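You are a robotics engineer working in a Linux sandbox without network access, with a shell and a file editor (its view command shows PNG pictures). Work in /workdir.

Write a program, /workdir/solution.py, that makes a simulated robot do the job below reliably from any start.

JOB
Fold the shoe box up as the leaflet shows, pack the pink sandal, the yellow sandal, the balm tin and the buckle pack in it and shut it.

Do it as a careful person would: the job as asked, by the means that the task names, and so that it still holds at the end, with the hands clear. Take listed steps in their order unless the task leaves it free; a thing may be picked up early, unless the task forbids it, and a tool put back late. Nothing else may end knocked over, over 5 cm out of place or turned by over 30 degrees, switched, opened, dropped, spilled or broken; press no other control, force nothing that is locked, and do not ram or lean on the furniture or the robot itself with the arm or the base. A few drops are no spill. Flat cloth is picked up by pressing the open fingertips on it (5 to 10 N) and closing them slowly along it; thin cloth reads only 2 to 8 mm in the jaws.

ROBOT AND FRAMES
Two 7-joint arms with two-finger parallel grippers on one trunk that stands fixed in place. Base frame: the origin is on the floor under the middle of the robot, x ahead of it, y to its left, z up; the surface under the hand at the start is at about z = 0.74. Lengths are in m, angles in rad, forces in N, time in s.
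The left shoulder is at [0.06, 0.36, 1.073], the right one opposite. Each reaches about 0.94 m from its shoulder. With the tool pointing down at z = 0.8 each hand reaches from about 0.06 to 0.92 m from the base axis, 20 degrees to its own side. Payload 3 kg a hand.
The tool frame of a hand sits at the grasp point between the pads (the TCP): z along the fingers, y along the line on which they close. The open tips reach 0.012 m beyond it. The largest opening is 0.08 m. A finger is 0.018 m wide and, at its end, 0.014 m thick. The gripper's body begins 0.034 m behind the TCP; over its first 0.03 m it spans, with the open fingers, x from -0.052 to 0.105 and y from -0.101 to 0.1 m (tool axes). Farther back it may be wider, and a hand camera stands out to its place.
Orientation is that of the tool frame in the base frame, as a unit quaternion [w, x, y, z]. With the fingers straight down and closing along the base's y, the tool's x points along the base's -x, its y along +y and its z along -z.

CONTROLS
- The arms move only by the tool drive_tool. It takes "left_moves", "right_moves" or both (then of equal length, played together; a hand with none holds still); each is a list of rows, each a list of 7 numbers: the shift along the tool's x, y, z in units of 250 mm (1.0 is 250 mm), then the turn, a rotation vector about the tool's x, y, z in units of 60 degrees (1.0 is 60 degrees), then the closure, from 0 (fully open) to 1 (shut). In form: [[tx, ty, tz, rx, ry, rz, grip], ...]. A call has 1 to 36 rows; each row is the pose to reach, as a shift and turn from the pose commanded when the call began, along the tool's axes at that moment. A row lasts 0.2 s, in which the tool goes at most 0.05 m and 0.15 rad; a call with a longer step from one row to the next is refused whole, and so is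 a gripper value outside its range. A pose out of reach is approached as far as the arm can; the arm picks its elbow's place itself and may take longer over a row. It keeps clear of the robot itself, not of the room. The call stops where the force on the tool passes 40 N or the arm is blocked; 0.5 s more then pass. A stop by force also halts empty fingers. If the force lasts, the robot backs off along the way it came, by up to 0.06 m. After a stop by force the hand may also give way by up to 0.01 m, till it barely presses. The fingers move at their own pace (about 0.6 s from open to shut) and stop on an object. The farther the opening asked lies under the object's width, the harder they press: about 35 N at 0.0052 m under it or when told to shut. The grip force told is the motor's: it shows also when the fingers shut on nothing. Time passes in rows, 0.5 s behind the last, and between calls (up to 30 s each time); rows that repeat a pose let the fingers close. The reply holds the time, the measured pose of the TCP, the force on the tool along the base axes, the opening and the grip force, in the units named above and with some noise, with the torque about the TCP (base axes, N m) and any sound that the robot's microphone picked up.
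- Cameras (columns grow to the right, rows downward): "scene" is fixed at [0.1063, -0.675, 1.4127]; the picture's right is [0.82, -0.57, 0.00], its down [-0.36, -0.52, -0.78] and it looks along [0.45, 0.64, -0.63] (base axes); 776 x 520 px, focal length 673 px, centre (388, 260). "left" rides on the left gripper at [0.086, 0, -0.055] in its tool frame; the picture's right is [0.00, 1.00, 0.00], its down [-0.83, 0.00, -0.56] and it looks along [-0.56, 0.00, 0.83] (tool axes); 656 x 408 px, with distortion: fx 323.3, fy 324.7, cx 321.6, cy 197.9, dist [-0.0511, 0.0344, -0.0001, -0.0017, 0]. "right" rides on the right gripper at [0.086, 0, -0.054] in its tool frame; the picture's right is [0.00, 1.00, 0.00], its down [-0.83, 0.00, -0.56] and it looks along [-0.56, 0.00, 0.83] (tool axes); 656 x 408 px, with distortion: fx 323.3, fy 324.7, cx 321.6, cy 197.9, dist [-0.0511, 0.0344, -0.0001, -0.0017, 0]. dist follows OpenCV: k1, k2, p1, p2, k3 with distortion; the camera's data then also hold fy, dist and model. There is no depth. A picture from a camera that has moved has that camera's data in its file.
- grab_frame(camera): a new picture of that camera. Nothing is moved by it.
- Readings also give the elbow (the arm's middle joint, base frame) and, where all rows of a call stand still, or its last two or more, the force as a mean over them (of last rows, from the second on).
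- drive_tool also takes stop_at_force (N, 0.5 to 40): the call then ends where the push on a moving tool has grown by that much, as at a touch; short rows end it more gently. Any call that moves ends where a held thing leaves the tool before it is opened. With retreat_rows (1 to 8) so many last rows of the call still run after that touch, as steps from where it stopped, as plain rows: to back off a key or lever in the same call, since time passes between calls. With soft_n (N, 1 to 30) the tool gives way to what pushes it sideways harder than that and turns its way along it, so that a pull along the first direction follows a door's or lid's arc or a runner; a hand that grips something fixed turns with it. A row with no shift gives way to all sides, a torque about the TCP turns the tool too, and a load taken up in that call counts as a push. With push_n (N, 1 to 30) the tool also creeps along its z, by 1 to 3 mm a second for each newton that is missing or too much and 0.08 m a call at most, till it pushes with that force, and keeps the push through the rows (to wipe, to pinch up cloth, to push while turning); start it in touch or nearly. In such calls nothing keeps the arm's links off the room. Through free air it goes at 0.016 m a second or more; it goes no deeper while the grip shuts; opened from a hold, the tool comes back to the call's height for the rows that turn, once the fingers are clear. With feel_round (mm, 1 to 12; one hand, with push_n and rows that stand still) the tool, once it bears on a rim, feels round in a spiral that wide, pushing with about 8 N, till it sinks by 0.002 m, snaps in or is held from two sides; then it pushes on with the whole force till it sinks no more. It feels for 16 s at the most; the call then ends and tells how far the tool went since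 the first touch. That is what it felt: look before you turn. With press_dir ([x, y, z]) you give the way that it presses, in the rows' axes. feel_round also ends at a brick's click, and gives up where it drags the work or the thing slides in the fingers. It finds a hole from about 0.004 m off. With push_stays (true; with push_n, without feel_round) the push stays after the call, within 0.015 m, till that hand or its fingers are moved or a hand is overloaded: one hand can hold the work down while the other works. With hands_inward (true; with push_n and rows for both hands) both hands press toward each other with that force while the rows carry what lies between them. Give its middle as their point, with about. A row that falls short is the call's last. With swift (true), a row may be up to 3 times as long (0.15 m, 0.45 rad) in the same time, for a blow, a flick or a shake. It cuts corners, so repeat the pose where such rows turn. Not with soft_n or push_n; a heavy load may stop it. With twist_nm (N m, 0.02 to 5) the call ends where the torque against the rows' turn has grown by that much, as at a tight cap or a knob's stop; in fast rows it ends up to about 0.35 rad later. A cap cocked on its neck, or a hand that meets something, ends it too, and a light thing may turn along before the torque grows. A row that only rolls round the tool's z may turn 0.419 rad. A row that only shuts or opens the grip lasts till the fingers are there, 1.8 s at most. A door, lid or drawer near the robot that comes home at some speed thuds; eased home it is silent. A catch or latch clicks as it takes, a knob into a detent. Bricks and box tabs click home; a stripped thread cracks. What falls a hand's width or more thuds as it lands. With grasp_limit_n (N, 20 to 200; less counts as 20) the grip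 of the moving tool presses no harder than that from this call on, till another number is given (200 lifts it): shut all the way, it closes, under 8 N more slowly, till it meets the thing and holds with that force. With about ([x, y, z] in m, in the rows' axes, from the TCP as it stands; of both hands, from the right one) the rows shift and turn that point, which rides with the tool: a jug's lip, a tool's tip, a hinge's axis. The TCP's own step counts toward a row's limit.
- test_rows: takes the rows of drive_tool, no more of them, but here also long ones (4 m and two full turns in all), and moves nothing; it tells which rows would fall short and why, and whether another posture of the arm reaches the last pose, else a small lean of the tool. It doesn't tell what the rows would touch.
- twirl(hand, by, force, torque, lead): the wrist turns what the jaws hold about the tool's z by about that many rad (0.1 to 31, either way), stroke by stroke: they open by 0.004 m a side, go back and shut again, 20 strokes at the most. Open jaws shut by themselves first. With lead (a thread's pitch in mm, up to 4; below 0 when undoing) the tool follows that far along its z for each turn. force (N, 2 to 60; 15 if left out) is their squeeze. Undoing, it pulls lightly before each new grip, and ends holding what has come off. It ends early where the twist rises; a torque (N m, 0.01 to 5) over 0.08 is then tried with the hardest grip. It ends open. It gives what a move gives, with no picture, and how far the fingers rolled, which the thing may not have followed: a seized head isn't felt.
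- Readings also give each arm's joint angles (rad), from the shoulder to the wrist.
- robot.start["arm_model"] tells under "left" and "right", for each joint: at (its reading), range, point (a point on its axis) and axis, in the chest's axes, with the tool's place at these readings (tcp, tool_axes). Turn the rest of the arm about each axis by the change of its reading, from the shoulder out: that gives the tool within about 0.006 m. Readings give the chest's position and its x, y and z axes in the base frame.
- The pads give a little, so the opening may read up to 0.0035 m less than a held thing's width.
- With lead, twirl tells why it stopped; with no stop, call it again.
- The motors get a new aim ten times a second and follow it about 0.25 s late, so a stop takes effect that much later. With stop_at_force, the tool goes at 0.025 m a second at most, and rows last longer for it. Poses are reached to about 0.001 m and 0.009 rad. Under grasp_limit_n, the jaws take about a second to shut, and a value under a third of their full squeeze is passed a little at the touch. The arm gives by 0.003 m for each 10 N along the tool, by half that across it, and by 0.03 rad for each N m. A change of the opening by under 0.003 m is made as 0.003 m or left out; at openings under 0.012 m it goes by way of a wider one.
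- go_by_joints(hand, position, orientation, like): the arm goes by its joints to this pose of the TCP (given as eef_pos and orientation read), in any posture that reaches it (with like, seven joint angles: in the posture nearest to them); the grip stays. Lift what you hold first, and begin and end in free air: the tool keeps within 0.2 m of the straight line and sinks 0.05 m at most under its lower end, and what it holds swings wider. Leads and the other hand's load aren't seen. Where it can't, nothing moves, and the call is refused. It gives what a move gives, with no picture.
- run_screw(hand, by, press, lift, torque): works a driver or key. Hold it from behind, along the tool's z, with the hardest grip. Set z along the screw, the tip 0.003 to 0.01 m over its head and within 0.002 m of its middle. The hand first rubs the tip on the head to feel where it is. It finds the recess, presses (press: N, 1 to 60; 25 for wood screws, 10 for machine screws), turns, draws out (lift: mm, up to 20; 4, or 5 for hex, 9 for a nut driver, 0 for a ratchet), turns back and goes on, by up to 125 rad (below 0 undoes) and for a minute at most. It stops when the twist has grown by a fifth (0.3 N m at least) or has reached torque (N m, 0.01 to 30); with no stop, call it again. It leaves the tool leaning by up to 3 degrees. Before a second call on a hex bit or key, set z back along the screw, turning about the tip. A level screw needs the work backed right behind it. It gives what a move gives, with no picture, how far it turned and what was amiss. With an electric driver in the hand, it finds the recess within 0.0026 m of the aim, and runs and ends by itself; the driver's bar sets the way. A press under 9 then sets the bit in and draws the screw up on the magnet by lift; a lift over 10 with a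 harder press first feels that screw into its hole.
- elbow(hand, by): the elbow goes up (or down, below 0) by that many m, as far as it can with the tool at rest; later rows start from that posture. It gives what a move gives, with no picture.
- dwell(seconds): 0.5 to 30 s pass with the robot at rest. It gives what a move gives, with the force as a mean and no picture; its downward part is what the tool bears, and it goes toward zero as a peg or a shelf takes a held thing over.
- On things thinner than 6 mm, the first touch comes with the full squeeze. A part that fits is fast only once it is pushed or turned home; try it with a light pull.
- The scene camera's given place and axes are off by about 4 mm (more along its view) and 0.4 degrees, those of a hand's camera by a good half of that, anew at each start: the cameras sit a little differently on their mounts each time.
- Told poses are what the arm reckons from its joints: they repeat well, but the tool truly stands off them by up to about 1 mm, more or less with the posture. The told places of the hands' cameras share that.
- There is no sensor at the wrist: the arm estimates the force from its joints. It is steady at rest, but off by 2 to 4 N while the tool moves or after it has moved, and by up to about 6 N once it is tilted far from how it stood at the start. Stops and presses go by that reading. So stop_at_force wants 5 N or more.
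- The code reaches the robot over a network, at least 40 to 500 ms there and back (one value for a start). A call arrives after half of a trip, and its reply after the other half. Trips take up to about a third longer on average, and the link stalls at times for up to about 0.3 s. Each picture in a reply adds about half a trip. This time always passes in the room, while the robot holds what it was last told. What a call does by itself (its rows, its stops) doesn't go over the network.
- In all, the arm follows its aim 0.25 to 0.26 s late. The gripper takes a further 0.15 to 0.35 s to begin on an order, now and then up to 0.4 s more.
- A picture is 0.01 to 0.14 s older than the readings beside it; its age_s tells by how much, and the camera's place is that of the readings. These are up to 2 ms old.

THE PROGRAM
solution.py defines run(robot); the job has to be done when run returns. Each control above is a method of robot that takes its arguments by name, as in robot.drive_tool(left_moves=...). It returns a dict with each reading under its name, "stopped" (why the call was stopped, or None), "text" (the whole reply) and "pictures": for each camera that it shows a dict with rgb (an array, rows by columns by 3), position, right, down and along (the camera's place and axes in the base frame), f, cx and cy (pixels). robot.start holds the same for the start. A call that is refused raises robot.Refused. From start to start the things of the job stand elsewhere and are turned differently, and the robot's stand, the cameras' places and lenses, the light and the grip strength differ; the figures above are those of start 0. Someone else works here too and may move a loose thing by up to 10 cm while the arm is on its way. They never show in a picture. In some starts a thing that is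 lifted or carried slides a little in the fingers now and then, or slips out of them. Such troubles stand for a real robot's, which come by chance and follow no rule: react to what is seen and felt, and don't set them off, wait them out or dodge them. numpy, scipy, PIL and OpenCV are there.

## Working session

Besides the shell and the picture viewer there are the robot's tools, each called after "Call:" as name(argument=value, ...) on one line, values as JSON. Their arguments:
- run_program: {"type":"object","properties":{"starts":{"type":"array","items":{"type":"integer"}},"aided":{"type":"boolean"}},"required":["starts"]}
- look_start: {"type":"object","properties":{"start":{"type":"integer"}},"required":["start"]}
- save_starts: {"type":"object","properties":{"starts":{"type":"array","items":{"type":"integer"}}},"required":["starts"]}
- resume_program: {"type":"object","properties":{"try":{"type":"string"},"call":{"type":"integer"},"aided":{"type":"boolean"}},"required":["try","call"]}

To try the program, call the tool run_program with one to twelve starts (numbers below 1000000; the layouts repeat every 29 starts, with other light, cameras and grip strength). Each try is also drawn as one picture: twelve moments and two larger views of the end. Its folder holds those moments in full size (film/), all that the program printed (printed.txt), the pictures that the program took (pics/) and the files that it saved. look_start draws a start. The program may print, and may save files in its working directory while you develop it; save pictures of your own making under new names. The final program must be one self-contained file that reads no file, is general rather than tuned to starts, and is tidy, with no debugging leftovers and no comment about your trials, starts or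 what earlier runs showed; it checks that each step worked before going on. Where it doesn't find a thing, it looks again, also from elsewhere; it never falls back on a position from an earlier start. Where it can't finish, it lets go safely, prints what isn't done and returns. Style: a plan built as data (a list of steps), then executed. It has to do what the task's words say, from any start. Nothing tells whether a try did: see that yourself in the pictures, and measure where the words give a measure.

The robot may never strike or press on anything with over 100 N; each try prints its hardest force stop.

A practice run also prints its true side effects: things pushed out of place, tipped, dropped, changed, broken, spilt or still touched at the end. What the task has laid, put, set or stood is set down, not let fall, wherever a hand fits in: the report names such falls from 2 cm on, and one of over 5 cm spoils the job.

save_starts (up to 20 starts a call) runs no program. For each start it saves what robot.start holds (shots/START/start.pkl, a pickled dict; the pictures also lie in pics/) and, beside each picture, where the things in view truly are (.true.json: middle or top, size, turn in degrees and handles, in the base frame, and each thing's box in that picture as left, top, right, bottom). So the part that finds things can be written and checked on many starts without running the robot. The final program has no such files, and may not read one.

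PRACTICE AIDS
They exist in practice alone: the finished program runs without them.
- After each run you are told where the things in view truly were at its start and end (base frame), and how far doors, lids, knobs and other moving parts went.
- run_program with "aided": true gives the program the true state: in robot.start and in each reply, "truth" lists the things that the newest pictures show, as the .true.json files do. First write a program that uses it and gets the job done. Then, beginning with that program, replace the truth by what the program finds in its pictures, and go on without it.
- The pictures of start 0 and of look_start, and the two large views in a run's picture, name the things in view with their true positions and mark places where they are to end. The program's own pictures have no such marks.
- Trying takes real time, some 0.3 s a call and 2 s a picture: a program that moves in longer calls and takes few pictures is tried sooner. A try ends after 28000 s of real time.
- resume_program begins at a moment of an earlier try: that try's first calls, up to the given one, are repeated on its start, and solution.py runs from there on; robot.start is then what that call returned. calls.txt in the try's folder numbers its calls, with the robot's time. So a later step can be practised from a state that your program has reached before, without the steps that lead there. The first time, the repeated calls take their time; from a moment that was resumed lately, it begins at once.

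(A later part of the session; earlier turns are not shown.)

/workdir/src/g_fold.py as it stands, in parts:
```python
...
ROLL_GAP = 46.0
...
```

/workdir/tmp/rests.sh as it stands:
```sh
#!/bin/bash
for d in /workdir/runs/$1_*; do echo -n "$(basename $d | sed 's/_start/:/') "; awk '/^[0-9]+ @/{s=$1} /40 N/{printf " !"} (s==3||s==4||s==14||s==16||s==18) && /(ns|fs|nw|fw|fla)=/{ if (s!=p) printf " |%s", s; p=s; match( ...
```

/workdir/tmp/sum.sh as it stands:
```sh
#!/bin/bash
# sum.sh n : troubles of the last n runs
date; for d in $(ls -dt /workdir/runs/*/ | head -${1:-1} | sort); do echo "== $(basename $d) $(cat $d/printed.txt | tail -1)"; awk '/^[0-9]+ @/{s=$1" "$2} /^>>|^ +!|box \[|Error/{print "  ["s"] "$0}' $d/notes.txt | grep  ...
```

```bash
cd /workdir
tmp/sum.sh 10 150 8; tmp/rests.sh 088 | cut -c1-250; for d in runs/088_start*; do grep -h -E "peek.*(parted|over buckle)" $d/notes.txt | sed -E 's/.*peek[0-9]+ //' | paste -sd' ' | sed "s/^/$(basename $d) /"; done
```

```text
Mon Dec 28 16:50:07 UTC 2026
== 088_start0 END in step 26, 0 troubles, 1387s real
  [0 @0]    box [446.8  64.4 -11.4] work [420.  80.   0.] edge 248 margin 2
  [12 @269]    ! 294 lock_tabs:1270 stopped in row 2 (left hand): the held thing left the tool; the commanded pose is now the measured one
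  [26 @564]    570 peek93 pushed RF[-0.8 -0.2 -0.1] at [-0.4 97.3 42.6] F[-2.  -1.  -0.4] g60.3 box [-1.   0.8] tilt 0 bw=86.3 lid=16.5 fla=49.6 nw=98
  [26 @564]    572 peek94 astride RF[ 0.4 -3.3  1.7] at [-0.2 98.9 42.6] F[-1.8  1.9 -0.5] g60.3 box [-0.   2.8] tilt 0 bw=90.5 lid=39.9 fla=None nw=9
  [26 @564]    575 peek95 rest 30.7 RF[ 2.1 -1.2  1.9] at [  0.1 154.8 145.3] F[-1.9 -1.5 -0.6] g60.3 box [-1.1  8.8] tilt 0 bw=90.5 lid=53.9 fla=49.5
  [26 @564]    577 peek96 rest 29.5 RF[ 0.9 -0.1 -0.5] at [ -0.2  90.9 121.8] F[-0.8 -0.3  2.4] g60.1 box [-1.1  7.8] tilt 0 bw=90.0 lid=59.7 fla=65.5
  [26 @564]    579 peek97 rest 29.9 RF[ 0.3 -1.7 -0.1] at [ -0.3  83.1 107.3] F[-0.   3.1  3.8] g60.3 box [-1.  -0.2] tilt 0 bw=87.4 lid=66.5 fla=75.9
  [26 @564]    581 peek98 rest 30.1 RF[ 1.  -4.1 -1.8] at [ -0.   73.7 103.9] F[0.4 3.9 1.5] g60.3 box [-1.   0.8] tilt 0 bw=86.2 lid=65.4 fla=100.7 n
== 088_start1 END in step 26, 0 troubles, 1352s real
  [0 @0]    box [511.4 -37.2   5.5] work [490.  80.   0.] edge 298 margin 22
  [3 @50]    ! 60 lift_edge:1122 stopped in row 6 (left hand): the force on the tool passed its limit at 40 N (the readings are from after the stop); 
  [12 @226]    ! 252 lock_tabs:1270 stopped in row 2 (left hand): the held thing left the tool; the commanded pose is now the measured one
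  [25 @493]    ! 507 set_down:1541 stopped in row 1 (right hand): the force on the tool passed its limit at 40 N (the readings are from after the stop
  [26 @513]    519 peek81 pushed RF[ 0.  -1.3 -1.7] at [ 0.3 97.6 42.7] F[-1.5  2.7  0. ] g59.7 box [ 0.9 -0.5] tilt 0 bw=86.6 lid=16.7 fla=None nw=97
  [26 @513]    521 peek82 astride RF[ 3.1 -3.1 -2.3] at [ 0.6 99.  43. ] F[-1.5  5.8  0. ] g59.7 box [1.8 2.5] tilt 0 bw=90.5 lid=41.4 fla=None nw=Non
  [26 @513]    524 peek83 rest 28.6 RF[ 1.7 -1.3 -0.1] at [  0.8 155.1 144.8] F[-1.7  1.  -0.3] g59.7 box [0.7 9.4] tilt 0 bw=90.5 lid=55.0 fla=51.0 n
  [26 @513]    526 peek84 rest 27.5 RF[-0.7  0.4 -1.6] at [  0.5  93.9 115.4] F[-1.8  2.3  3.3] g59.6 box [0.8 5.4] tilt 0 bw=90.1 lid=61.4 fla=64.8 n
== 088_start12 END in step 26, 1 troubles, 1388s real
  [0 @0]    box [494.   50.8  -6.3] work [456.  80.   0.] edge 248 margin 19
  [3 @51]    ! 72 prise:1140 stopped in row 3 (right hand): the force on the tool passed its limit at 40 N (the readings are from after the stop); the
  [3 @51] >> prise up the near side: the near side stays flat
  [3 @51]    ! 116 bear_on_edge:1102 stopped in row 2 (left hand): the force on the tool passed its limit at 40 N (the readings are from after the sto
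  [26 @583]    589 peek92 pushed RF[-1.7  2.3  2.1] at [-0.5 96.8 41.8] F[ 0.  -1.8 -0.2] g60.1 box [ 0.8 -1.1] tilt 0 bw=87.0 lid=16.6 fla=52.9 nw=98
  [26 @583]    591 peek93 astride RF[ 0.5 -0.1  0.9] at [-0.2 98.4 41.9] F[-0.7  1.8  0.4] g60.1 box [0.9 1.9] tilt 0 bw=90.6 lid=41.4 fla=None nw=98.
  [26 @583]    594 peek94 rest 29.5 RF[1.  1.5 3.7] at [ -0.7 153.4 144.5] F[-0.5  0.4  2.4] g60.1 box [0.  6.9] tilt 0 bw=90.5 lid=55.6 fla=52.8 nw=9
  [26 @583]    596 peek95 rest 28.9 RF[-0.2  2.2  0.8] at [ -0.2  91.6 117.9] F[0.4 1.1 1. ] g60.1 box [0.  5.9] tilt 0 bw=89.2 lid=61.5 fla=66.2 nw=N
== 088_start15 END in step 26, 1 troubles, 1228s real
  [0 @0]    box [431.  124.6  31.1] work [472.  80.  -4.] edge 248 margin 13
  [12 @197]    ! 223 lock_tabs:1270 stopped in row 2 (left hand): the held thing left the tool; the commanded pose is now the measured one
  [23 @438]    ! 443 part_sandals:1616 stopped in row 3 (left hand): the force on the tool passed its limit at 40 N (the readings are from after the s
  [23 @438] >> make room between the sandals: stopped in row 3 (left hand): the force on the tool passed its limit at 40 N (the readings are from afte
  [26 @491]    500 peek76 pushed RF[-0.4 -2.3  1.1] at [-0.7 97.  41.6] F[-0.1  0.5 -0.9] g59.8 box [0.3 0.6] tilt 0 bw=86.5 lid=16.5 fla=49.7 nw=99.5
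  [26 @491]    502 peek77 astride RF[-1.1 -6.1  1.3] at [-0.9 98.9 41.8] F[-0.9  1.7 -0.7] g59.8 box [0.1 3.6] tilt 0 bw=90.5 lid=40.1 fla=None nw=Non
  [26 @491]    505 peek78 rest 29.3 RF[-0.4 -2.9  3.3] at [ -1.  154.7 144.6] F[ 0.8 -0.5 -1.1] g59.8 box [-1.3  9.5] tilt 0 bw=90.5 lid=54.0 fla=49.6
  [26 @491]    507 peek79 rest 28.2 RF[-0.8 -1.6  0.2] at [ -1.   91.8 116.7] F[0.4 0.2 0.7] g59.8 box [-1.   5.5] tilt 0 bw=90.0 lid=60.9 fla=65.8 nw
== 088_start2 END in step 26, 1 troubles, 1330s real
  [0 @0]    box [571.1 -13.5  -7.3] work [532.  80.   0.] edge 348 margin 14
  [1 @10] >> make room for folding: the balm tin is not in the jaws
  [12 @230]    ! 256 lock_tabs:1270 stopped in row 2 (left hand): the held thing left the tool; the commanded pose is now the measured one
  [26 @522]    528 peek83 pushed RF[ 2.1 -2.  -0.9] at [-0.4 97.3 42.6] F[-0.5 -1.5 -0.3] g61.8 box [0.2 0.5] tilt 0 bw=86.1 lid=16.6 fla=48.6 nw=97.3
  [26 @522]    530 peek84 astride RF[ 3.3 -5.9 -0.5] at [-0.  99.  42.5] F[-0.5  4.2 -0.2] g61.8 box [0.2 3.5] tilt 0 bw=90.6 lid=40.4 fla=48.4 nw=97.
  [26 @522]    533 peek85 rest 29.7 RF[ 1.7 -1.4  1.7] at [ -0.1 154.2 145.1] F[-1.2 -0.6 -1.3] g61.8 box [-0.9  7.5] tilt 0 bw=90.5 lid=55.8 fla=48.4
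  [26 @522]    535 peek86 rest 29.0 RF[ 1.4  0.6 -0.7] at [  0.1  91.5 118.7] F[-0.2  2.5  3.2] g61.5 box [-0.9  6.5] tilt 0 bw=90.2 lid=61.1 fla=63.5
  [26 @522]    537 peek87 rest 29.4 RF[ 1.2 -3.2  0.1] at [ -0.   83.6 105.2] F[0.7 5.5 1.5] g61.8 box [-0.8  1.5] tilt 0 bw=86.7 lid=68.0 fla=76.5 nw
== 088_start21 END in step 26, 2 troubles, 1363s real
  [0 @0]    box [342.7  26.3   4. ] work [370.  56.  -2.] edge 198 margin 4
  [1 @10] >> make room for folding: the buckle pack is not in the jaws
  [22 @498]    ! 509 set_down:1536 stopped in row 16 (right hand): the held thing left the tool; the commanded pose is now the measured one
  [22 @498] >> pack the yellow sandal: the yellow sandal has slipped out of the jaws
  [26 @588]    597 peek103 pushed RF[-0.9 -0.1  1.3] at [ 0.2 97.2 43.1] F[ 0.7  0.6 -1.1] g59.7 box [-1.7 -1.6] tilt 0 bw=86.6 lid=16.8 fla=50.1 nw=9
  [26 @588]    599 peek104 astride RF[-2.1 -4.2  1.3] at [ 0.2 98.4 43.1] F[-0.2  3.3 -0.7] g59.7 box [-1.2  2.4] tilt 0 bw=90.6 lid=42.2 fla=None nw=
  [26 @588]    602 peek105 rest 28.6 RF[-1.2  0.4  3.9] at [  1.3 154.1 145. ] F[-0.4  0.5 -0.1] g59.7 box [-1.9  8.4] tilt 0 bw=90.5 lid=56.3 fla=50.
  [26 @588]    604 peek106 rest 27.2 RF[-1.6  1.7  0.8] at [  0.9  92.8 115.6] F[0.8 1.5 3.6] g59.7 box [-2.5  5.3] tilt 0 bw=90.4 lid=61.4 fla=63.8 n
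== 088_start26 FAILED in step 12, 6 troubles, 1048s real
  [0 @0]    box [516.7 -82.2 -26.9] work [534.  80.   0.] edge 350 margin 14
  [12 @211] >> roll the inner wall in till its tabs click: the tabs have not clicked home
  [12 @211]    ! 297 roll_in:1258 stopped in row 3 (left hand): the force on the tool passed its limit at 40 N (the readings are from after the stop);
  [12 @211] >> roll the inner wall in till its tabs click: stopped in row 3 (left hand): the force on the tool passed its limit at 40 N (the readings 
  [12 @211]    ! 326 roll_in:1258 stopped in row 3 (left hand): the force on the tool passed its limit at 40 N (the readings are from after the stop);
  [12 @211] >> roll the inner wall in till its tabs click: stopped in row 3 (left hand): the force on the tool passed its limit at 40 N (the readings 
  [12 @211]    ! 355 roll_in:1258 stopped in row 3 (left hand): the force on the tool passed its limit at 40 N (the readings are from after the stop);
  [12 @211] >> roll the inner wall in till its tabs click: stopped in row 3 (left hand): the force on the tool passed its limit at 40 N (the readings 
== 088_start4 END in step 26, 1 troubles, 1367s real
  [0 @0]    box [662.8 -11.3  -9.2] work [632.  80.   0.] edge 448 margin 14
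  [12 @221]    ! 247 lock_tabs:1270 stopped in row 2 (left hand): the held thing left the tool; the commanded pose is now the measured one
  [18 @357] >> prise up the flap: the flap stays flat
  [26 @545]    551 peek84 pushed RF[ 1.7 -3.7  1.4] at [ 0.5 96.5 41.8] F[-0.8  0.6 -0.2] g60.0 box [-0.2 -1.4] tilt 0 bw=86.6 lid=17.2 fla=50.6 nw=97
  [26 @545]    553 peek85 astride RF[ 0.4 -7.6 -1.1] at [ 0.7 98.5 41.9] F[-0.8  4.2  0.1] g60.0 box [0.8 1.6] tilt 1 bw=90.6 lid=42.2 fla=None nw=97.
  [26 @545]    556 peek86 rest 29.4 RF[ 1.7 -3.2  4.8] at [  0.7 153.8 144.3] F[-1.   1.1 -0.7] g60.0 box [-0.2  7.6] tilt 0 bw=90.5 lid=55.5 fla=50.5
  [26 @545]    558 peek87 rest 27.9 RF[-0.2 -2.   1.9] at [  0.3  91.5 116.8] F[-1.2  2.2  0.2] g60.0 box [-0.2  5.6] tilt 0 bw=89.9 lid=61.4 fla=65.2
  [26 @545]    560 peek88 rest 28.7 RF[ 1.8 -3.9  1.5] at [  0.7  84.4 102.3] F[-1.2  5.1  0.7] g60.0 box [-0.2  0.6] tilt 0 bw=87.5 lid=67.8 fla=78.7
== 088_start5 END in step 26, 0 troubles, 1340s real
  [0 @0]    box [436.3  91.  -28.7] work [474.  80.  -6.] edge 250 margin 16
  [12 @209]    ! 234 lock_tabs:1270 stopped in row 2 (left hand): the held thing left the tool; the commanded pose is now the measured one
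  [12 @209]    ! 235 lock_tabs:1270 stopped in row 2 (left hand): the held thing left the tool; the commanded pose is now the measured one
  [26 @496]    502 peek78 pushed RF[ 0.  -0.9  1.2] at [-0.  97.3 41.6] F[-0.8  0.6  0.7] g59.7 box [-0.3  0.2] tilt 0 bw=86.4 lid=16.4 fla=49.5 nw=98
  [26 @496]    504 peek79 astride RF[ 1.2 -4.8  2.9] at [ 0.2 98.7 41.8] F[-0.9  3.9 -0.1] g59.7 box [0.5 2.3] tilt 0 bw=90.5 lid=41.2 fla=None nw=Non
  [26 @496]    507 peek80 rest 29.4 RF[-1.1 -0.6  5.4] at [  0.6 154.2 144.2] F[ 0.5  1.9 -0.8] g59.7 box [-1.2  8.1] tilt 0 bw=90.5 lid=55.6 fla=49.4
  [26 @496]    509 peek81 rest 27.6 RF[-1.  -0.1  1.4] at [  0.1  92.  116.9] F[-0.8  1.4  2.5] g59.7 box [-1.   6.2] tilt 0 bw=89.4 lid=62.2 fla=64.1
  [26 @496]    511 peek82 rest 28.3 RF[-1.3 -2.6  1.5] at [  0.4  84.2 101.9] F[0.6 4.  3.4] g59.7 box [-1.2 -0.9] tilt 0 bw=87.1 lid=69.2 fla=74.2 nw
== 088_start6 END in step 26, 1 troubles, 1327s real
  [0 @0]    box [519.7  82.2  -1. ] work [530.  80.   6.] edge 350 margin 5
  [12 @225]    ! 251 lock_tabs:1270 stopped in row 2 (left hand): the held thing left the tool; the commanded pose is now the measured one
  [24 @499]    ! 510 set_down:1536 stopped in row 5 (left hand): the held thing left the tool; the commanded pose is now the measured one
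  [24 @499] >> pack the balm tin: the balm tin has slipped out of the jaws
  [26 @552]    558 peek92 pushed RF[ 0.5 -1.1 -1.7] at [-0.2 97.3 42. ] F[ 0.7 -1.   0.1] g60.0 box [0.  0.2] tilt 0 bw=86.3 lid=17.1 fla=49.2 nw=97.2
  [26 @552]    560 peek93 astride RF[ 0.7 -1.7  0.4] at [ 0.1 99.1 42.1] F[0.3 2.  0.1] g60.0 box [0.4 3.1] tilt 0 bw=90.5 lid=42.3 fla=None nw=97.2 f
  [26 @552]    563 peek94 rest 28.8 RF[0.8 0.7 1.8] at [ -0.6 154.4 144.2] F[-0.8 -2.1  0.7] g60.0 box [-0.7  9.4] tilt 0 bw=90.5 lid=55.5 fla=49.0 nw
  [26 @552]    565 peek95 rest 27.7 RF[ 3.4  1.  -0.3] at [ -0.6  93.3 115.4] F[-1.7 -1.9  1.4] g60.0 box [-0.9  7.4] tilt 0 bw=90.3 lid=62.3 fla=62.8
088:0  |3 5,-1.5>4 1,-0.9>21 |4 -4,1.4>6 1,-0.0>23 |14 0,1.8>6 -1,0.3>23 |16 1,-1.3>7 0,-0.1>23 |18 -0,-0.2>6 -0,0.0>22
088:1  ! |3 7,-1.1>4 0,-0.4>21 |4 -2,1.0>6 0,-0.0>23 |14 1,1.9>6 -1,0.2>22 |16 1,-1.3>7 1,-0.3>23 |18 -0,-0.5>7 -0,0.0>18 !
088:12  ! |3 6,-1.9>4 7,-1.1>6 ! 13,-4.0>9 -1,-0.1>24 |4 -3,1.5>5 0,0.4>22 |14 0,2.1>5 -2,0.4>23 |16 -0,-1.4>7 0,-0.2>23 |18 -0,0.2>6 0,-0.1>22
088:15  |3 6,-1.5>4 1,-0.6>21 |4 -4,1.6>6 -0,0.3>22 |14 2,2.0>6 -2,0.4>22 |16 2,-1.9>8 0,-0.0>22 |18 -0,0.0>6 0,-0.0>17 ! !
088:2  |3 5,-1.1>4 1,-0.6>21 |4 -2,1.2>6 0,0.2>24 |14 1,1.8>7 -1,0.1>21 |16 3,-1.6>8 0,-0.2>23 |18 -1,-0.3>7 -0,0.0>15
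088:21  |3 5,-1.7>4 1,-0.6>21 |4 -4,1.2>5 -0,0.1>23 |14 2,1.0>6 -0,0.0>21 |16 0,-1.6>8 0,-0.1>24 |18 1,0.1>7 -0,0.0>19
088:26  |3 6,-1.6>5 0,-0.4>20 |4 -3,1.5>6 0,0.1>23 ! ! ! ! ! !
088:4  |3 7,-2.0>3 1,-1.1>20 |4 -3,1.4>6 1,0.2>23 |14 1,2.5>6 -1,0.1>22 |16 3,-1.2>8 0,-0.1>22 |18 0,0.2>7 0,-0.0>10 -0,0.4>19 1,-0.1>22
088:5  |3 5,-1.1>5 0,-0.6>21 |4 -3,1.4>6 -0,0.2>22 |14 0,1.7>6 -1,0.2>22 |16 2,-1.7>7 1,-0.3>23 |18 -0,-0.3>6 -0,0.0>17
088:6  |3 5,-1.3>4 0,-0.2>21 |4 -2,1.4>7 0,0.1>24 |14 2,1.3>6 -0,0.1>22 |16 2,-1.5>8 0,0.0>24 |18 0,0.4>6 0,-0.1>17
088_start0 parted pink[62.   0.1] yell[-68.9  -5.2] over buckle pack pink[66.   0.2] yell[-69.9  -5.2] balm[ -0.4 -34. ] buck[-2.5 27. ]
088_start1 parted pink[60. -1.] yell[-73.9  -7.3] over buckle pack pink[62.   0.1] yell[-73.9  -8.3] balm[ -2.4 -35. ] buck[ 1.5 27. ]
088_start12 parted pink[64.  -0.2] yell[-69.3  -7.6] over buckle pack pink[65.1  0.7] yell[-69.3  -7.6] balm[  1.8 -34.1] buck[-0.1 26. ]
088_start15 parted pink[69.1  0.8] yell[-61.7  -6.3] over buckle pack pink[69.1  0.8] yell[-62.7  -6.4] balm[  1.4 -34. ] buck[-0.7 25. ]
088_start2 parted pink[60.2 -4.9] yell[-70.7  -8.5] over buckle pack pink[61.1 -4.9] yell[-71.9  -8.3] balm[ -1.4 -34. ] buck[ 1.6 25. ]
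088_start21 parted pink[62.9 -5.5] yell[-66.4  -9. ] over buckle pack pink[64.9 -5.2] yell[-68.5  -8.2] balm[  0.5 -33.1] buck[ 0.1 28.2]
088_start26 
088_start4 parted pink[65. -1.] yell[-69.  -8.] over buckle pack pink[65. -1.] yell[-69.  -8.] balm[  0. -36.] buck[ 0. 27.]
088_start5 parted pink[60.1 -5.7] yell[-70.7  -6.7] over buckle pack pink[62.  -6.6] yell[-70.7  -6.4] balm[ -0.4 -34.2] buck[-0.8 27.1]
088_start6 parted pink[64.1 -4. ] yell[-62.5  -6.4] over buckle pack pink[65.1 -4.1] yell[-65.5  -5.9] balm[ -0.9 -35.2] buck[-0.3 26.3]
```

```bash
cd /workdir; awk '/^7 @/,/^13 @/' runs/088_start26/notes.txt | cut -c1-170 | head -40
```

```text
7 @132 242s fold the near front ear in
   135 look23 d[-0.6 -0. ] 0.0 err [-0.1 -1.4] 0.0
   144 look24 d[-5.1 -6.3] 2.7 err [ 0.7 -1.6] -0.3 nfe=85(54)
8 @144 265s fold the far front ear in
   147 look25 d[-0.4  0.5] -0.0 err [ 0.3 -2.1] -0.3 nfe=86(54)
   156 look26 d[ 0.1 -0.1] -0.0 err [ 0.3 -2.2] -0.4 fs=88 ffe=83 nfe=87(54)
9 @156 290s fold the near back ear in
   164 look27 d[-0.6  0.9] 0.3 err [-0.2 -1.3] -0.1 nfe=87(54)
   173 look28 d[-0.1 -0. ] 0.0 err [-0.4 -1.3] -0.1 ns=87(86) nfe=87(54) nbe=89
10 @173 339s fold the far back ear in
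   176 look29 d[-0.1 -0.2] 0.0 err [ 0.6 -1.6] -0.0 nfe=87(54)
   185 look30 d[-0.  -0.1] 0.0 err [-0.5 -1.6] -0.0 fs=83(82) fbe=87 nfe=87(54)
11 @185 368s stand the front wall up
   193 look31 d[ 0.3 -0.6] -0.2 err [ 0.8 -2.3] -0.3 nfe=87(54)
   206 look32 d[ 3.  -0.7] 0.3 err [ 0.9 -1.9] 0.0 fw=2(0) nfe=87(54)
   211 look33 d[ 0.2 -0.1] -0.1 err [ 0.1 -2. ] -0.0 fw=40(34) wt=0(9) ns=75(75) nfe=65(65)
12 @211 437s roll the inner wall in till its tabs click
   214 look34 d[-1.7 -0. ] -0.1 err [ 0.4 -2.1] -0.1 wt=0(9)
   223 look35 d[-1.  0.] 0.2 err [ 0.4 -2.1] 0.2 wt=0(9) fs=92 ffe=88
   230 look36 d[ 3.1 23.5] -0.4 err [ 0.5 20.5] -0.2 fw=35(13) wt=0(9) ns=86
   268 look37 d[-0.6 24.2] 0.2 err [-0.1 44.7] -0.1 fw=41(10) wt=2(7) iw=1(-0) nfe=64(54)
>> roll the inner wall in till its tabs click: the tabs have not clicked home
   279 look38 d[-0.2  3.4] -0.2 err [-0.3 48.1] -0.2 fw=29(10) nfe=64(54)
   288 look39 d[ -1.6 -48. ] 0.5 err [-0.1 -0.9] -0.7 fw=9(10) iw=7(-0) fs=91(91) ffe=84 nfe=54
   295 look40 d[ 1.7 -1.6] -0.1 err [ 0.6 -2.4] 0.2 wt=-2(7) ns=86
   ! 297 roll_in:1258 stopped in row 3 (left hand): the force on the tool passed its limit at 40 N (the readings are from after the stop); the commanded pose is now the m
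>> roll the inner wall in till its tabs click: stopped in row 3 (left hand): the force on the tool passed its limit at 40 N (the readings are from after the stop); the co
   308 look41 d[0.6 0.7] -0.1 err [ 1.2 -1.7] 0.0 fw=1(8) wt=173(7) iw=171(-0)
   317 look42 d[-1.5  0.4] 0.4 err [ 1.5 -2.4] -0.6 fw=-2(8) wt=173(7) iw=170(-0) fs=92
   324 look43 d[2.6 0.2] -0.4 err [ 1.2 -2. ] 0.0 fw=-3(8) wt=173(7) iw=170(-0) ns=86
   ! 326 roll_in:1258 stopped in row 3 (left hand): the force on the tool passed its limit at 40 N (the readings are from after the stop); the commanded pose is now the m
>> roll the inner wall in till its tabs click: stopped in row 3 (left hand): the force on the tool passed its limit at 40 N (the readings are from after the stop); the co
   337 look44 d[-0.7  6.8] 0.2 err [0.5 4.8] -0.8 fw=26(9) wt=233(6) iw=92(-2) ffe=90(82) fbe=81(87) nbe=85
   346 look45 d[-2.1 -5.8] 0.6 err [ 0.4 -2.1] -0.1 fw=12(9) wt=232(6) iw=92(-2) fs=92 ffe=83(83) fbe=89(87) nbe=93(89)
   353 look46 d[2.  0.2] -0.4 err [ 0.3 -2.8] -0.5 wt=238(6) iw=92(-2) ns=86
   ! 355 roll_in:1258 stopped in row 3 (left hand): the force on the tool passed its limit at 40 N (the readings are from after the stop); the commanded pose is now the m
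>> roll the inner wall in till its tabs click: stopped in row 3 (left hand): the force on the tool passed its limit at 40 N (the readings are from after the stop); the co
   366 look47 d[-0.7 28.4] 0.2 err [ 0.9 26.6] -0.3 fw=33(9) wt=2(6) iw=-1(-2)
   375 look48 d[-2.9  0.2] 0.8 err [-0.6 25.7] -0.5 fw=28(9) fs=91
   382 look49 d[ 2.8 -4.4] -0.5 err [ 0.7 20.4] -0.1 fw=24(8) ns=87
```

```bash
cd /workdir; wc -l src/*; cat src/g_fold.py
```

```text
   89 src/a_head.py
  102 src/b_view.py
  230 src/c_box.py
  168 src/d_things.py
  202 src/e_arms.py
  176 src/f_job.py
  354 src/g_fold.py
  130 src/h_lid.py
  167 src/i_pack.py
   58 src/j_plan.py
   79 src/z_dev.py
 1755 total


# ---------------------------------------------------------------------------------------------------- folding

@dataclass(frozen=True)
class Fold:
    """A panel as the folding hand meets it: the pad of the outer finger works on its free edge.

    Places are given as (r, z): outward from the crease and up from the table."""
    name: str
    hand: str
    turn: np.ndarray
    length: float           # from the crease to the free edge
    along: float            # where along the crease the finger works
    push: float             # N on the edge; with less the pad slips off it, with more the blank slides away
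    hold: Hold
    table_z: float = 0.0    # the table's height as felt by this finger

    @property
    def outward(self):
        return PANELS[self.name].outward

    @property
    def pad_end(self):
        return vec(0, np.sign(self.outward @ self.turn[:, 1]) * WIDE / 2, TIP)

    def pad(self, r, z, tilt=2.5):
        """The pad's end at (r, z); the tilt keeps the other finger off the card."""
        axis = np.cross(Z, self.outward)
        at = self.outward * (PANELS[self.name].crease + r) + np.abs(axis) * self.along + (z + self.table_z) * Z
        return Pose.with_point(self.pad_end, at, turn_about(axis, tilt) @ self.turn, WIDE)

    def pinning(self, r, z):
        """As pad, but with the other finger kept just over the card, so that only this panel can rise."""
        return self.pad(r, z, min(2.5, np.degrees(np.arcsin((4 - z) / (WIDE if z < 4 else WIDE + FINGER)))))

    def underside(self, distance, angle):
        return distance * cos(angle) + HALF_CARD * sin(angle), HALF_CARD + distance * sin(angle) - HALF_CARD * cos(angle)

    def arc(self, start, end, overlap, squeeze=0, tilt=lambda angle: 3, pace=8):
        """Takes the panel from one angle to another, the pad reaching beyond its edge by overlap."""
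        poses = []
        for angle in np.linspace(start, end, int(abs(end - start) / pace) + 2):
            lean = tilt(angle)
            if angle < 90 - lean:
                r, z = self.underside(self.length, angle)
                r -= overlap * sin(lean) + squeeze * np.clip((60 - angle) / 40, 0, 1)
                poses.append(self.pad(r, max(z - overlap, 0), lean))
            else:
                poses.append(self.pad(*self.underside(self.length - overlap, angle), lean))
        return poses

    def under_edge(self, depth):
        """Slides the pad in along the table, against an edge that stands a little off it."""
        places = [(6, 70), (6, 15), (6, 5), (6, 2), (4, 0.5)] + [(r, 0) for r in range(2, -depth - 1, -2)]
        return [self.pad(self.length + r, z) for r, z in places]


FOLDS = {fold.name: fold for fold in (
    Fold('near side', 'left', ACROSS['left'], 49.7, 58, 11, ON_FLOOR),
    Fold('far side', 'left', ACROSS['left'], 49.7, 58, 11, ON_FLOOR),
    Fold('front wall', 'left', DOWN, 103.5, 0, 12, BETWEEN_SIDES),
    Fold('near wing', 'right', ACROSS['right'], 42, -250, 13, ON_LID_ROOT),
    Fold('far wing', 'right', ACROSS['right'], 42, -250, 13, replace(ON_LID_ROOT, crowded=True)),
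    Fold('flap', 'right', DOWN, 41.3, 0, 15, BY_FRONT_WALL))}


def slide_path(start, goal):
    """Poses of the box on its way; it keeps away from the leaflet while it turns."""
    turn = wrap(goal[2] - start[2])
    count = int(np.hypot(*(goal - start)[:2]) / 8 + abs(turn) / 1.5) + 3
    return [start + share * vec(*(goal - start)[:2], turn) - 0.7 * abs(turn) * sin(180 * share) * X
            for share in np.linspace(0, 1, count)]


def is_square(job):
    error = job.box.pose - job.work_pose
    return (np.hypot(*error[:2]) < np.interp(job.work_pose[0], [375, 450], [12, 25]) and abs(wrap(error[2])) < 5
            and job.table.margin(job.box.pose) > min(2, job.table.margin(job.work_pose) - 4))


def take_by_ends(job):
    """Takes the blank lightly between the pads of both hands, at its two ends; returns the hands' poses."""
    def pads(*places):
        return [[fold.pad(fold.length + r, z, 3) for r, z in places] for fold in (FOLDS['front wall'], FOLDS['flap'])]

    job.travel(**LOOKOUT)
    job.look(HANDS)
    job.travel(**{hand: path[0] for hand, path in zip(HANDS, pads((8, 60)))})
    job.go_both(*pads((8, 15), (8, 5), (8, 2), (5, 1.5), (2, 1.5), (1, 1.5)))
    for depth in (0.5, 1.3, 2.1, 2.9):
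        job.go_both(*pads((-depth, 1.5)))
        if (job.arms.force('left') - job.arms.force('right')) @ rz(job.box.pose[2]) @ Y > 6:
            break
    return {hand: path[0] for hand, path in zip(HANDS, pads((-depth, 1.5)))}


def square_up(job):
    """Slides the box to where both hands can get at all its edges."""
    for _ in range(4):
        if is_square(job):
            return
        clear_the_way(job)
        if job.angle('front wall') > 80:
            job.hold(BY_FRONT_WALL)
            holding, loose = {'left': BY_FRONT_WALL.pose.opened(0)}, {'left': [BY_FRONT_WALL.pose.opened(30)] * 3}
        else:
            holding = take_by_ends(job)
            loose = {hand: [pose.shifted(y=8 * np.sign(pose.place[1]))] for hand, pose in holding.items()}
        way = slide_path(job.box.pose, job.work_pose)
        job.arms.attempt({hand: [pose.within(frame) for frame in way] for hand, pose in holding.items()})
        job.box.pose = min(way, key=lambda frame: np.linalg.norm(holding['left'].within(frame).place - job.arms.aim['left'].place))
        for hand, path in loose.items():
            job.go(hand, path)
        job.travel(**{hand: job.lookout(hand) for hand in HANDS})
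        job.look(HANDS)
    check(is_square(job), 'the box does not slide into place')


def take_hold(job, hold):
    square_up(job)
    job.hold(hold)


def edge_push(job, fold):
    return job.arms.force(fold.hand) @ rz(job.box.pose[2]) @ fold.outward


def bear_on_edge(job, fold, depth, z, push):
    """Moves the pad, which is this deep beyond the edge, on till it pushes hard enough; returns the new depth."""
    for _ in range(3):
        lacking = push - edge_push(job, fold)
        if lacking > 1:
            depth += np.clip(lacking / 1.5, 1.5, 3)
            job.work(fold.hand, [fold.pad(fold.length - depth, z)], step=1)
    return depth


def lift_edge(job, fold, heights, pad=Fold.pad):
    """Presses the pad against the edge of a flat panel, so that friction lifts it, and lets it down gently.

    Each time the crease keeps a little of the bend, which gives the pad a better hold for the next height.
    Returns the fold with the table's height as it was felt."""
    length, hand, depth = fold.length, fold.hand, 7

    def at(z):
        return pad(fold, np.sqrt(length ** 2 - z ** 2) - depth, z)

    job.travel(**{hand: fold.pad(length + 6, 70)})
    job.go(hand, [fold.pad(length + 6, z) for z in (15, 6, 3, 2, 1, 0, -1, -2, -2)])
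    felt = job.arms.measured(hand)
    fold = replace(fold, table_z=float(np.clip((felt.place + felt.turn @ fold.pad_end)[2], -2, 2)))
    for height in heights:
        depth = max(7, depth - 3)
        job.work(hand, [fold.pad(length + r, -1) for r in (5, *np.arange(3, -depth, -1), -depth)])
        depth = bear_on_edge(job, fold, depth, -1, fold.push)
        for z in range(3, min(height, 12) + 1, 3):
            depth += np.clip(0.7 + (fold.push - edge_push(job, fold)) / 2.5, 0, 2)
            job.work(hand, [at(z)], step=1.5)
        job.work(hand, [at(z) for z in (*range(z, height, 3), *range(height, 3, -3))]
                 + [pad(fold, length - depth + back, 2.8) for back in (1, 2, 3, 4, 6, 8, 11, depth + 5)])
    return fold


def prise(job, name):
    """Gets a flat panel off the table and bends it far enough to stay well open."""
    fold = FOLDS[name]
    if job.angle(name) > 15:
        return
    take_hold(job, fold.hold)
    job.expect({name: 5})
    fold = lift_edge(job, fold, (6, 20), Fold.pinning if name == 'flap' else Fold.pad)
    job.look_from_lookout(fold.hand)
    job.expect({name: 22})
    job.travel(**{fold.hand: fold.pad(fold.length + 6, 70)})
    if name == 'flap':
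        job.work(fold.hand, fold.under_edge(8))
        depth = bear_on_edge(job, fold, 8, 0, 11)
        edges = [(angle, *fold.underside(fold.length, angle)) for angle in range(12, 61, 6)]
        bend = [fold.pinning(r + max(z - 11, 0) * 7 / 94 - depth * np.clip((70 - angle) / 40, 0, 1), max(z - 7, 0))
                for angle, r, z in edges]
        job.go(fold.hand, bend + [fold.pinning(35, 29), fold.pinning(48, 20)])
    else:
        job.work(fold.hand, fold.under_edge(4) + fold.arc(12, 60, 7, squeeze=6)
                 + [fold.pad(fold.length - 2, 0.75 * fold.length), fold.pad(fold.length + 3, 70)])
    job.look_from_lookout(fold.hand)
    job.let_go(fold.hold)
    check(job.angle(name) > 15, f'the {name} stays flat')


def swing(job, fold, angle, seconds, overlap=11):
    """Folds a panel that stands off the table over to an angle and keeps it there while its crease yields."""
    start, brisk = np.clip(job.angle(fold.name), 15, 75), min(angle, 138)
    r, z = fold.underside(fold.length, start)
    job.travel(**{fold.hand: fold.pad(r + 8, 70)})
    job.work(fold.hand, [fold.pad(r + 8, max(z - overlap, 3))] + fold.arc(start, brisk, overlap))
    for pose in fold.arc(brisk, angle, overlap, pace=6)[1:] if angle > brisk else []:
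        job.work(fold.hand, [pose])
        if job.arms.force(fold.hand)[2] > 18:
            job.arms.wait(2)
    job.arms.wait(seconds)
    job.go(fold.hand, fold.arc(angle, 75, overlap, pace=15) + [fold.pad(22, 70)])


def crease_side(job, name):
    """Folds a side far over, so that it springs back to about upright."""
    take_hold(job, ON_LID)
    job.expect({name: 88} | {name.replace('side', ear): -20 for ear in ('front ear', 'back ear')})
    swing(job, replace(FOLDS[name], along=0), 166, 7)
    job.look_from_lookout('left')
    check(job.angle(name) > 78, f'the {name} does not stand')


def fold_ear(job, name):
    """Sweeps an ear round into the box with the edge of a finger, and well beyond square."""
    side = name.split()[0] + ' side'
    end, way = PANELS[side].outward[0], PANELS[name].outward[1]
    hand, hold, arm, angle, seconds = ('left', ON_LID, 46, 135, 5) if way > 0 else ('right', ON_INNER_WALL, 42, 150, 8)
    take_hold(job, hold)
    crease = 106.5 + 32 / np.tan(np.radians(job.angle(side)))

    def finger(a, clear=0):
        reach, other_face = (arm, 0) if a <= 90 else (arm - FINGER, FINGER)
        u = crease - reach * sin(a) + (HALF_CARD + clear) * cos(a) - other_face
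        v = 78.5 + reach * cos(a) + (HALF_CARD + clear) * sin(a) + HALF_FINGER
        return Pose(vec(end * (u - WIDE / 2), way * v, 24 + TIP), ACROSS[hand])

    start = min(-35, job.angle(name) - 5)
    job.expect({name: 85})
    job.travel(**{hand: finger(start, 12).shifted(z=60)})
    job.go(hand, [finger(start, 12)] + [finger(a) for a in np.linspace(start, angle, 15)])
    job.arms.wait(seconds)
    job.go(hand, [finger(a) for a in np.linspace(angle, 50, 6)] + [finger(50).shifted(z=60)])
    job.look_from_lookout(hand)
    check(job.angle(name) > 70, f'the {name} does not stay in')


def raise_front(job):
    """Stands the front wall up, together with the wall top and the inner wall that hang on it."""
    fold = FOLDS['front wall']
    take_hold(job, fold.hold)
    if job.angle('front wall') > 25:
        return
    job.expect({'front wall': 1})
    fold = lift_edge(job, fold, [27])
    job.look_from_lookout('left')
    job.expect({'front wall': 40})
    job.travel(left=fold.pad(fold.length + 6, 70))
    job.work('left', fold.under_edge(4) + fold.arc(5, 88, 8, squeeze=4, tilt=lambda a: np.clip(a / 2 - 2, 3, 33), pace=3.5))
    job.go('left', [fold.pad(40, 85, 33), fold.pad(75, 65, 25), fold.pad(100, 65, 20), fold.pad(110, 120, 3)])
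    job.look_from_lookout('left')
    check(job.angle('front wall') > 25, 'the front wall stays flat')


ROLL_GAP = 46.0
UNROLLED = {'front wall': 40, 'wall top': 0, 'inner wall': 0}
CURLED = {'front wall': 51, 'wall top': 37, 'inner wall': 30}
LOCKED = {'front wall': 89.5, 'wall top': 80.5, 'inner wall': 99}
HELD_SQUARE = dict.fromkeys(('far side', 'near side', 'far front ear', 'near front ear'), 90)


def right_sides(job):
    """Sides that have sagged lift the ears into the inner wall's way."""
    for name in ('far side', 'near side'):
        job.expect({name: 90})
        swing(job, replace(FOLDS[name], along=0), 97, 2)
        job.look_from_lookout('left')
    check(min(job.angle('far side'), job.angle('near side')) > 85, 'a side leans outward')


def behind_inner_wall(wall, bend):
    """The inner finger on the outside of the inner wall, which is bent so far from a front wall at this angle."""
    slope = wall + bend
    if slope <= 90:
        reach, to_pad, overlap = 47.7, FINGER, 12
    elif slope <= 180:
        reach, to_pad, overlap = np.interp(slope, [90, 180], [38, 32 + FINGER]), FINGER, 0
    else:
        reach, to_pad, overlap = np.interp(slope, [193, 200, 210], [32, 38, 40]), 0, 0
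    v = 81.5 + 49 * cos(wall) + 6.8 * cos(wall + bend / 2) + reach * cos(slope) + HALF_CARD * sin(slope)
    z = HALF_CARD + 49 * sin(wall) + 6.8 * sin(wall + bend / 2) + reach * sin(slope) - HALF_CARD * cos(slope)
    return Pose(vec(0, v + to_pad + ROLL_GAP / 2, z - overlap + TIP), DOWN, ROLL_GAP)


def roll_in(job):
    """Pushes the front wall against the ears and rolls the inner wall over them; tells whether it went down."""
    curl = job.angle('wall top') + job.angle('inner wall')
    bend = curl if curl > 15 else 0
    rise = [behind_inner_wall(wall, bend) for wall in np.linspace(job.angle('front wall') - 10, 90, 12)]
    job.travel(left=rise[0].shifted(y=5, z=50))
    job.go('left', [rise[0].shifted(y=5)] + rise)
    job.go('left', [behind_inner_wall(90, angle) for angle in (*np.arange(bend + 10, 95, 10), 95)], step=5)
    job.attempt('left', [behind_inner_wall(90, angle) for angle in (103, 110, 120, 130)], step=5, stop_at_force=18)
    if job.arms.measured('left').place[2] > 54:
        return False
    return not job.attempt('left', [Pose(vec(0, 68, 20), DOWN, ROLL_GAP)] * 2, step=4)


def lock_tabs(job):
    """Pinches the double wall and rocks the hand, which walks the tabs over the floor till they click into the slots."""
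    arms = job.arms
    for v, gap in ((67.5, 35), (70, 30), (72.5, 25), (76, 0)):
        job.attempt('left', [Pose(vec(0, v, 20), DOWN, gap)] * 2, step=4)
    for leans in [(4, 8, 12, 16, 8, 0)] + [(8, 18, 8, 0)] * 5:
        for lean in leans:
            outer_pad = vec(0, arms.measured('left').gap / 2, TIP)
            job.attempt('left', [Pose.with_point(outer_pad, vec(0, 83, 8), rx(-lean) @ DOWN, 0)] * 2, step=4)
        if 'click' in arms.heard:
            return


def is_locked(job):
    return 'click' in job.arms.heard and job.angle('front wall') > 83


def close_front(job):
    """Rolls the inner wall in and locks it."""
    job.hold(ON_LID)
    if not is_locked(job):
        right_sides(job)
        job.expect(LOCKED, CURLED, UNROLLED)
        job.arms.heard = ''
        if roll_in(job):
            lock_tabs(job)
        last = job.arms.aim['left']
        job.arms.attempt({'left': [last.opened(WIDE)] * 4 + [last.opened(WIDE).at_height(110)]})
        job.look_from_lookout('left')
    check(is_locked(job), 'the tabs have not clicked home')
    job.box.angles |= LOCKED | HELD_SQUARE
    job.locked = {*LOCKED, *HELD_SQUARE}


def shift_for_wings(job):
    if job.work_pose[0] < 410:
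        job.work_pose = job.table.work_pose([], cramped_y=110)
    square_up(job)


def crease_wing(job, name):
    take_hold(job, FOLDS[name].hold)
    job.expect({name: 98})
    swing(job, FOLDS[name], 168, 8, overlap=10)
    job.look_from_lookout('right')
    check(job.angle(name) > 87, f'the {name} does not stand')


def crease_flap(job):
    """Folds the flap only to square: it has to spring against the front wall to keep the lid shut."""
    take_hold(job, BY_FRONT_WALL)
    job.expect({'flap': 49})
    swing(job, FOLDS['flap'], 98, 2, overlap=10)
    job.look_from_lookout('right')
    job.let_go(BY_FRONT_WALL)
    check(job.angle('flap') > 35, 'the flap does not stand')
```

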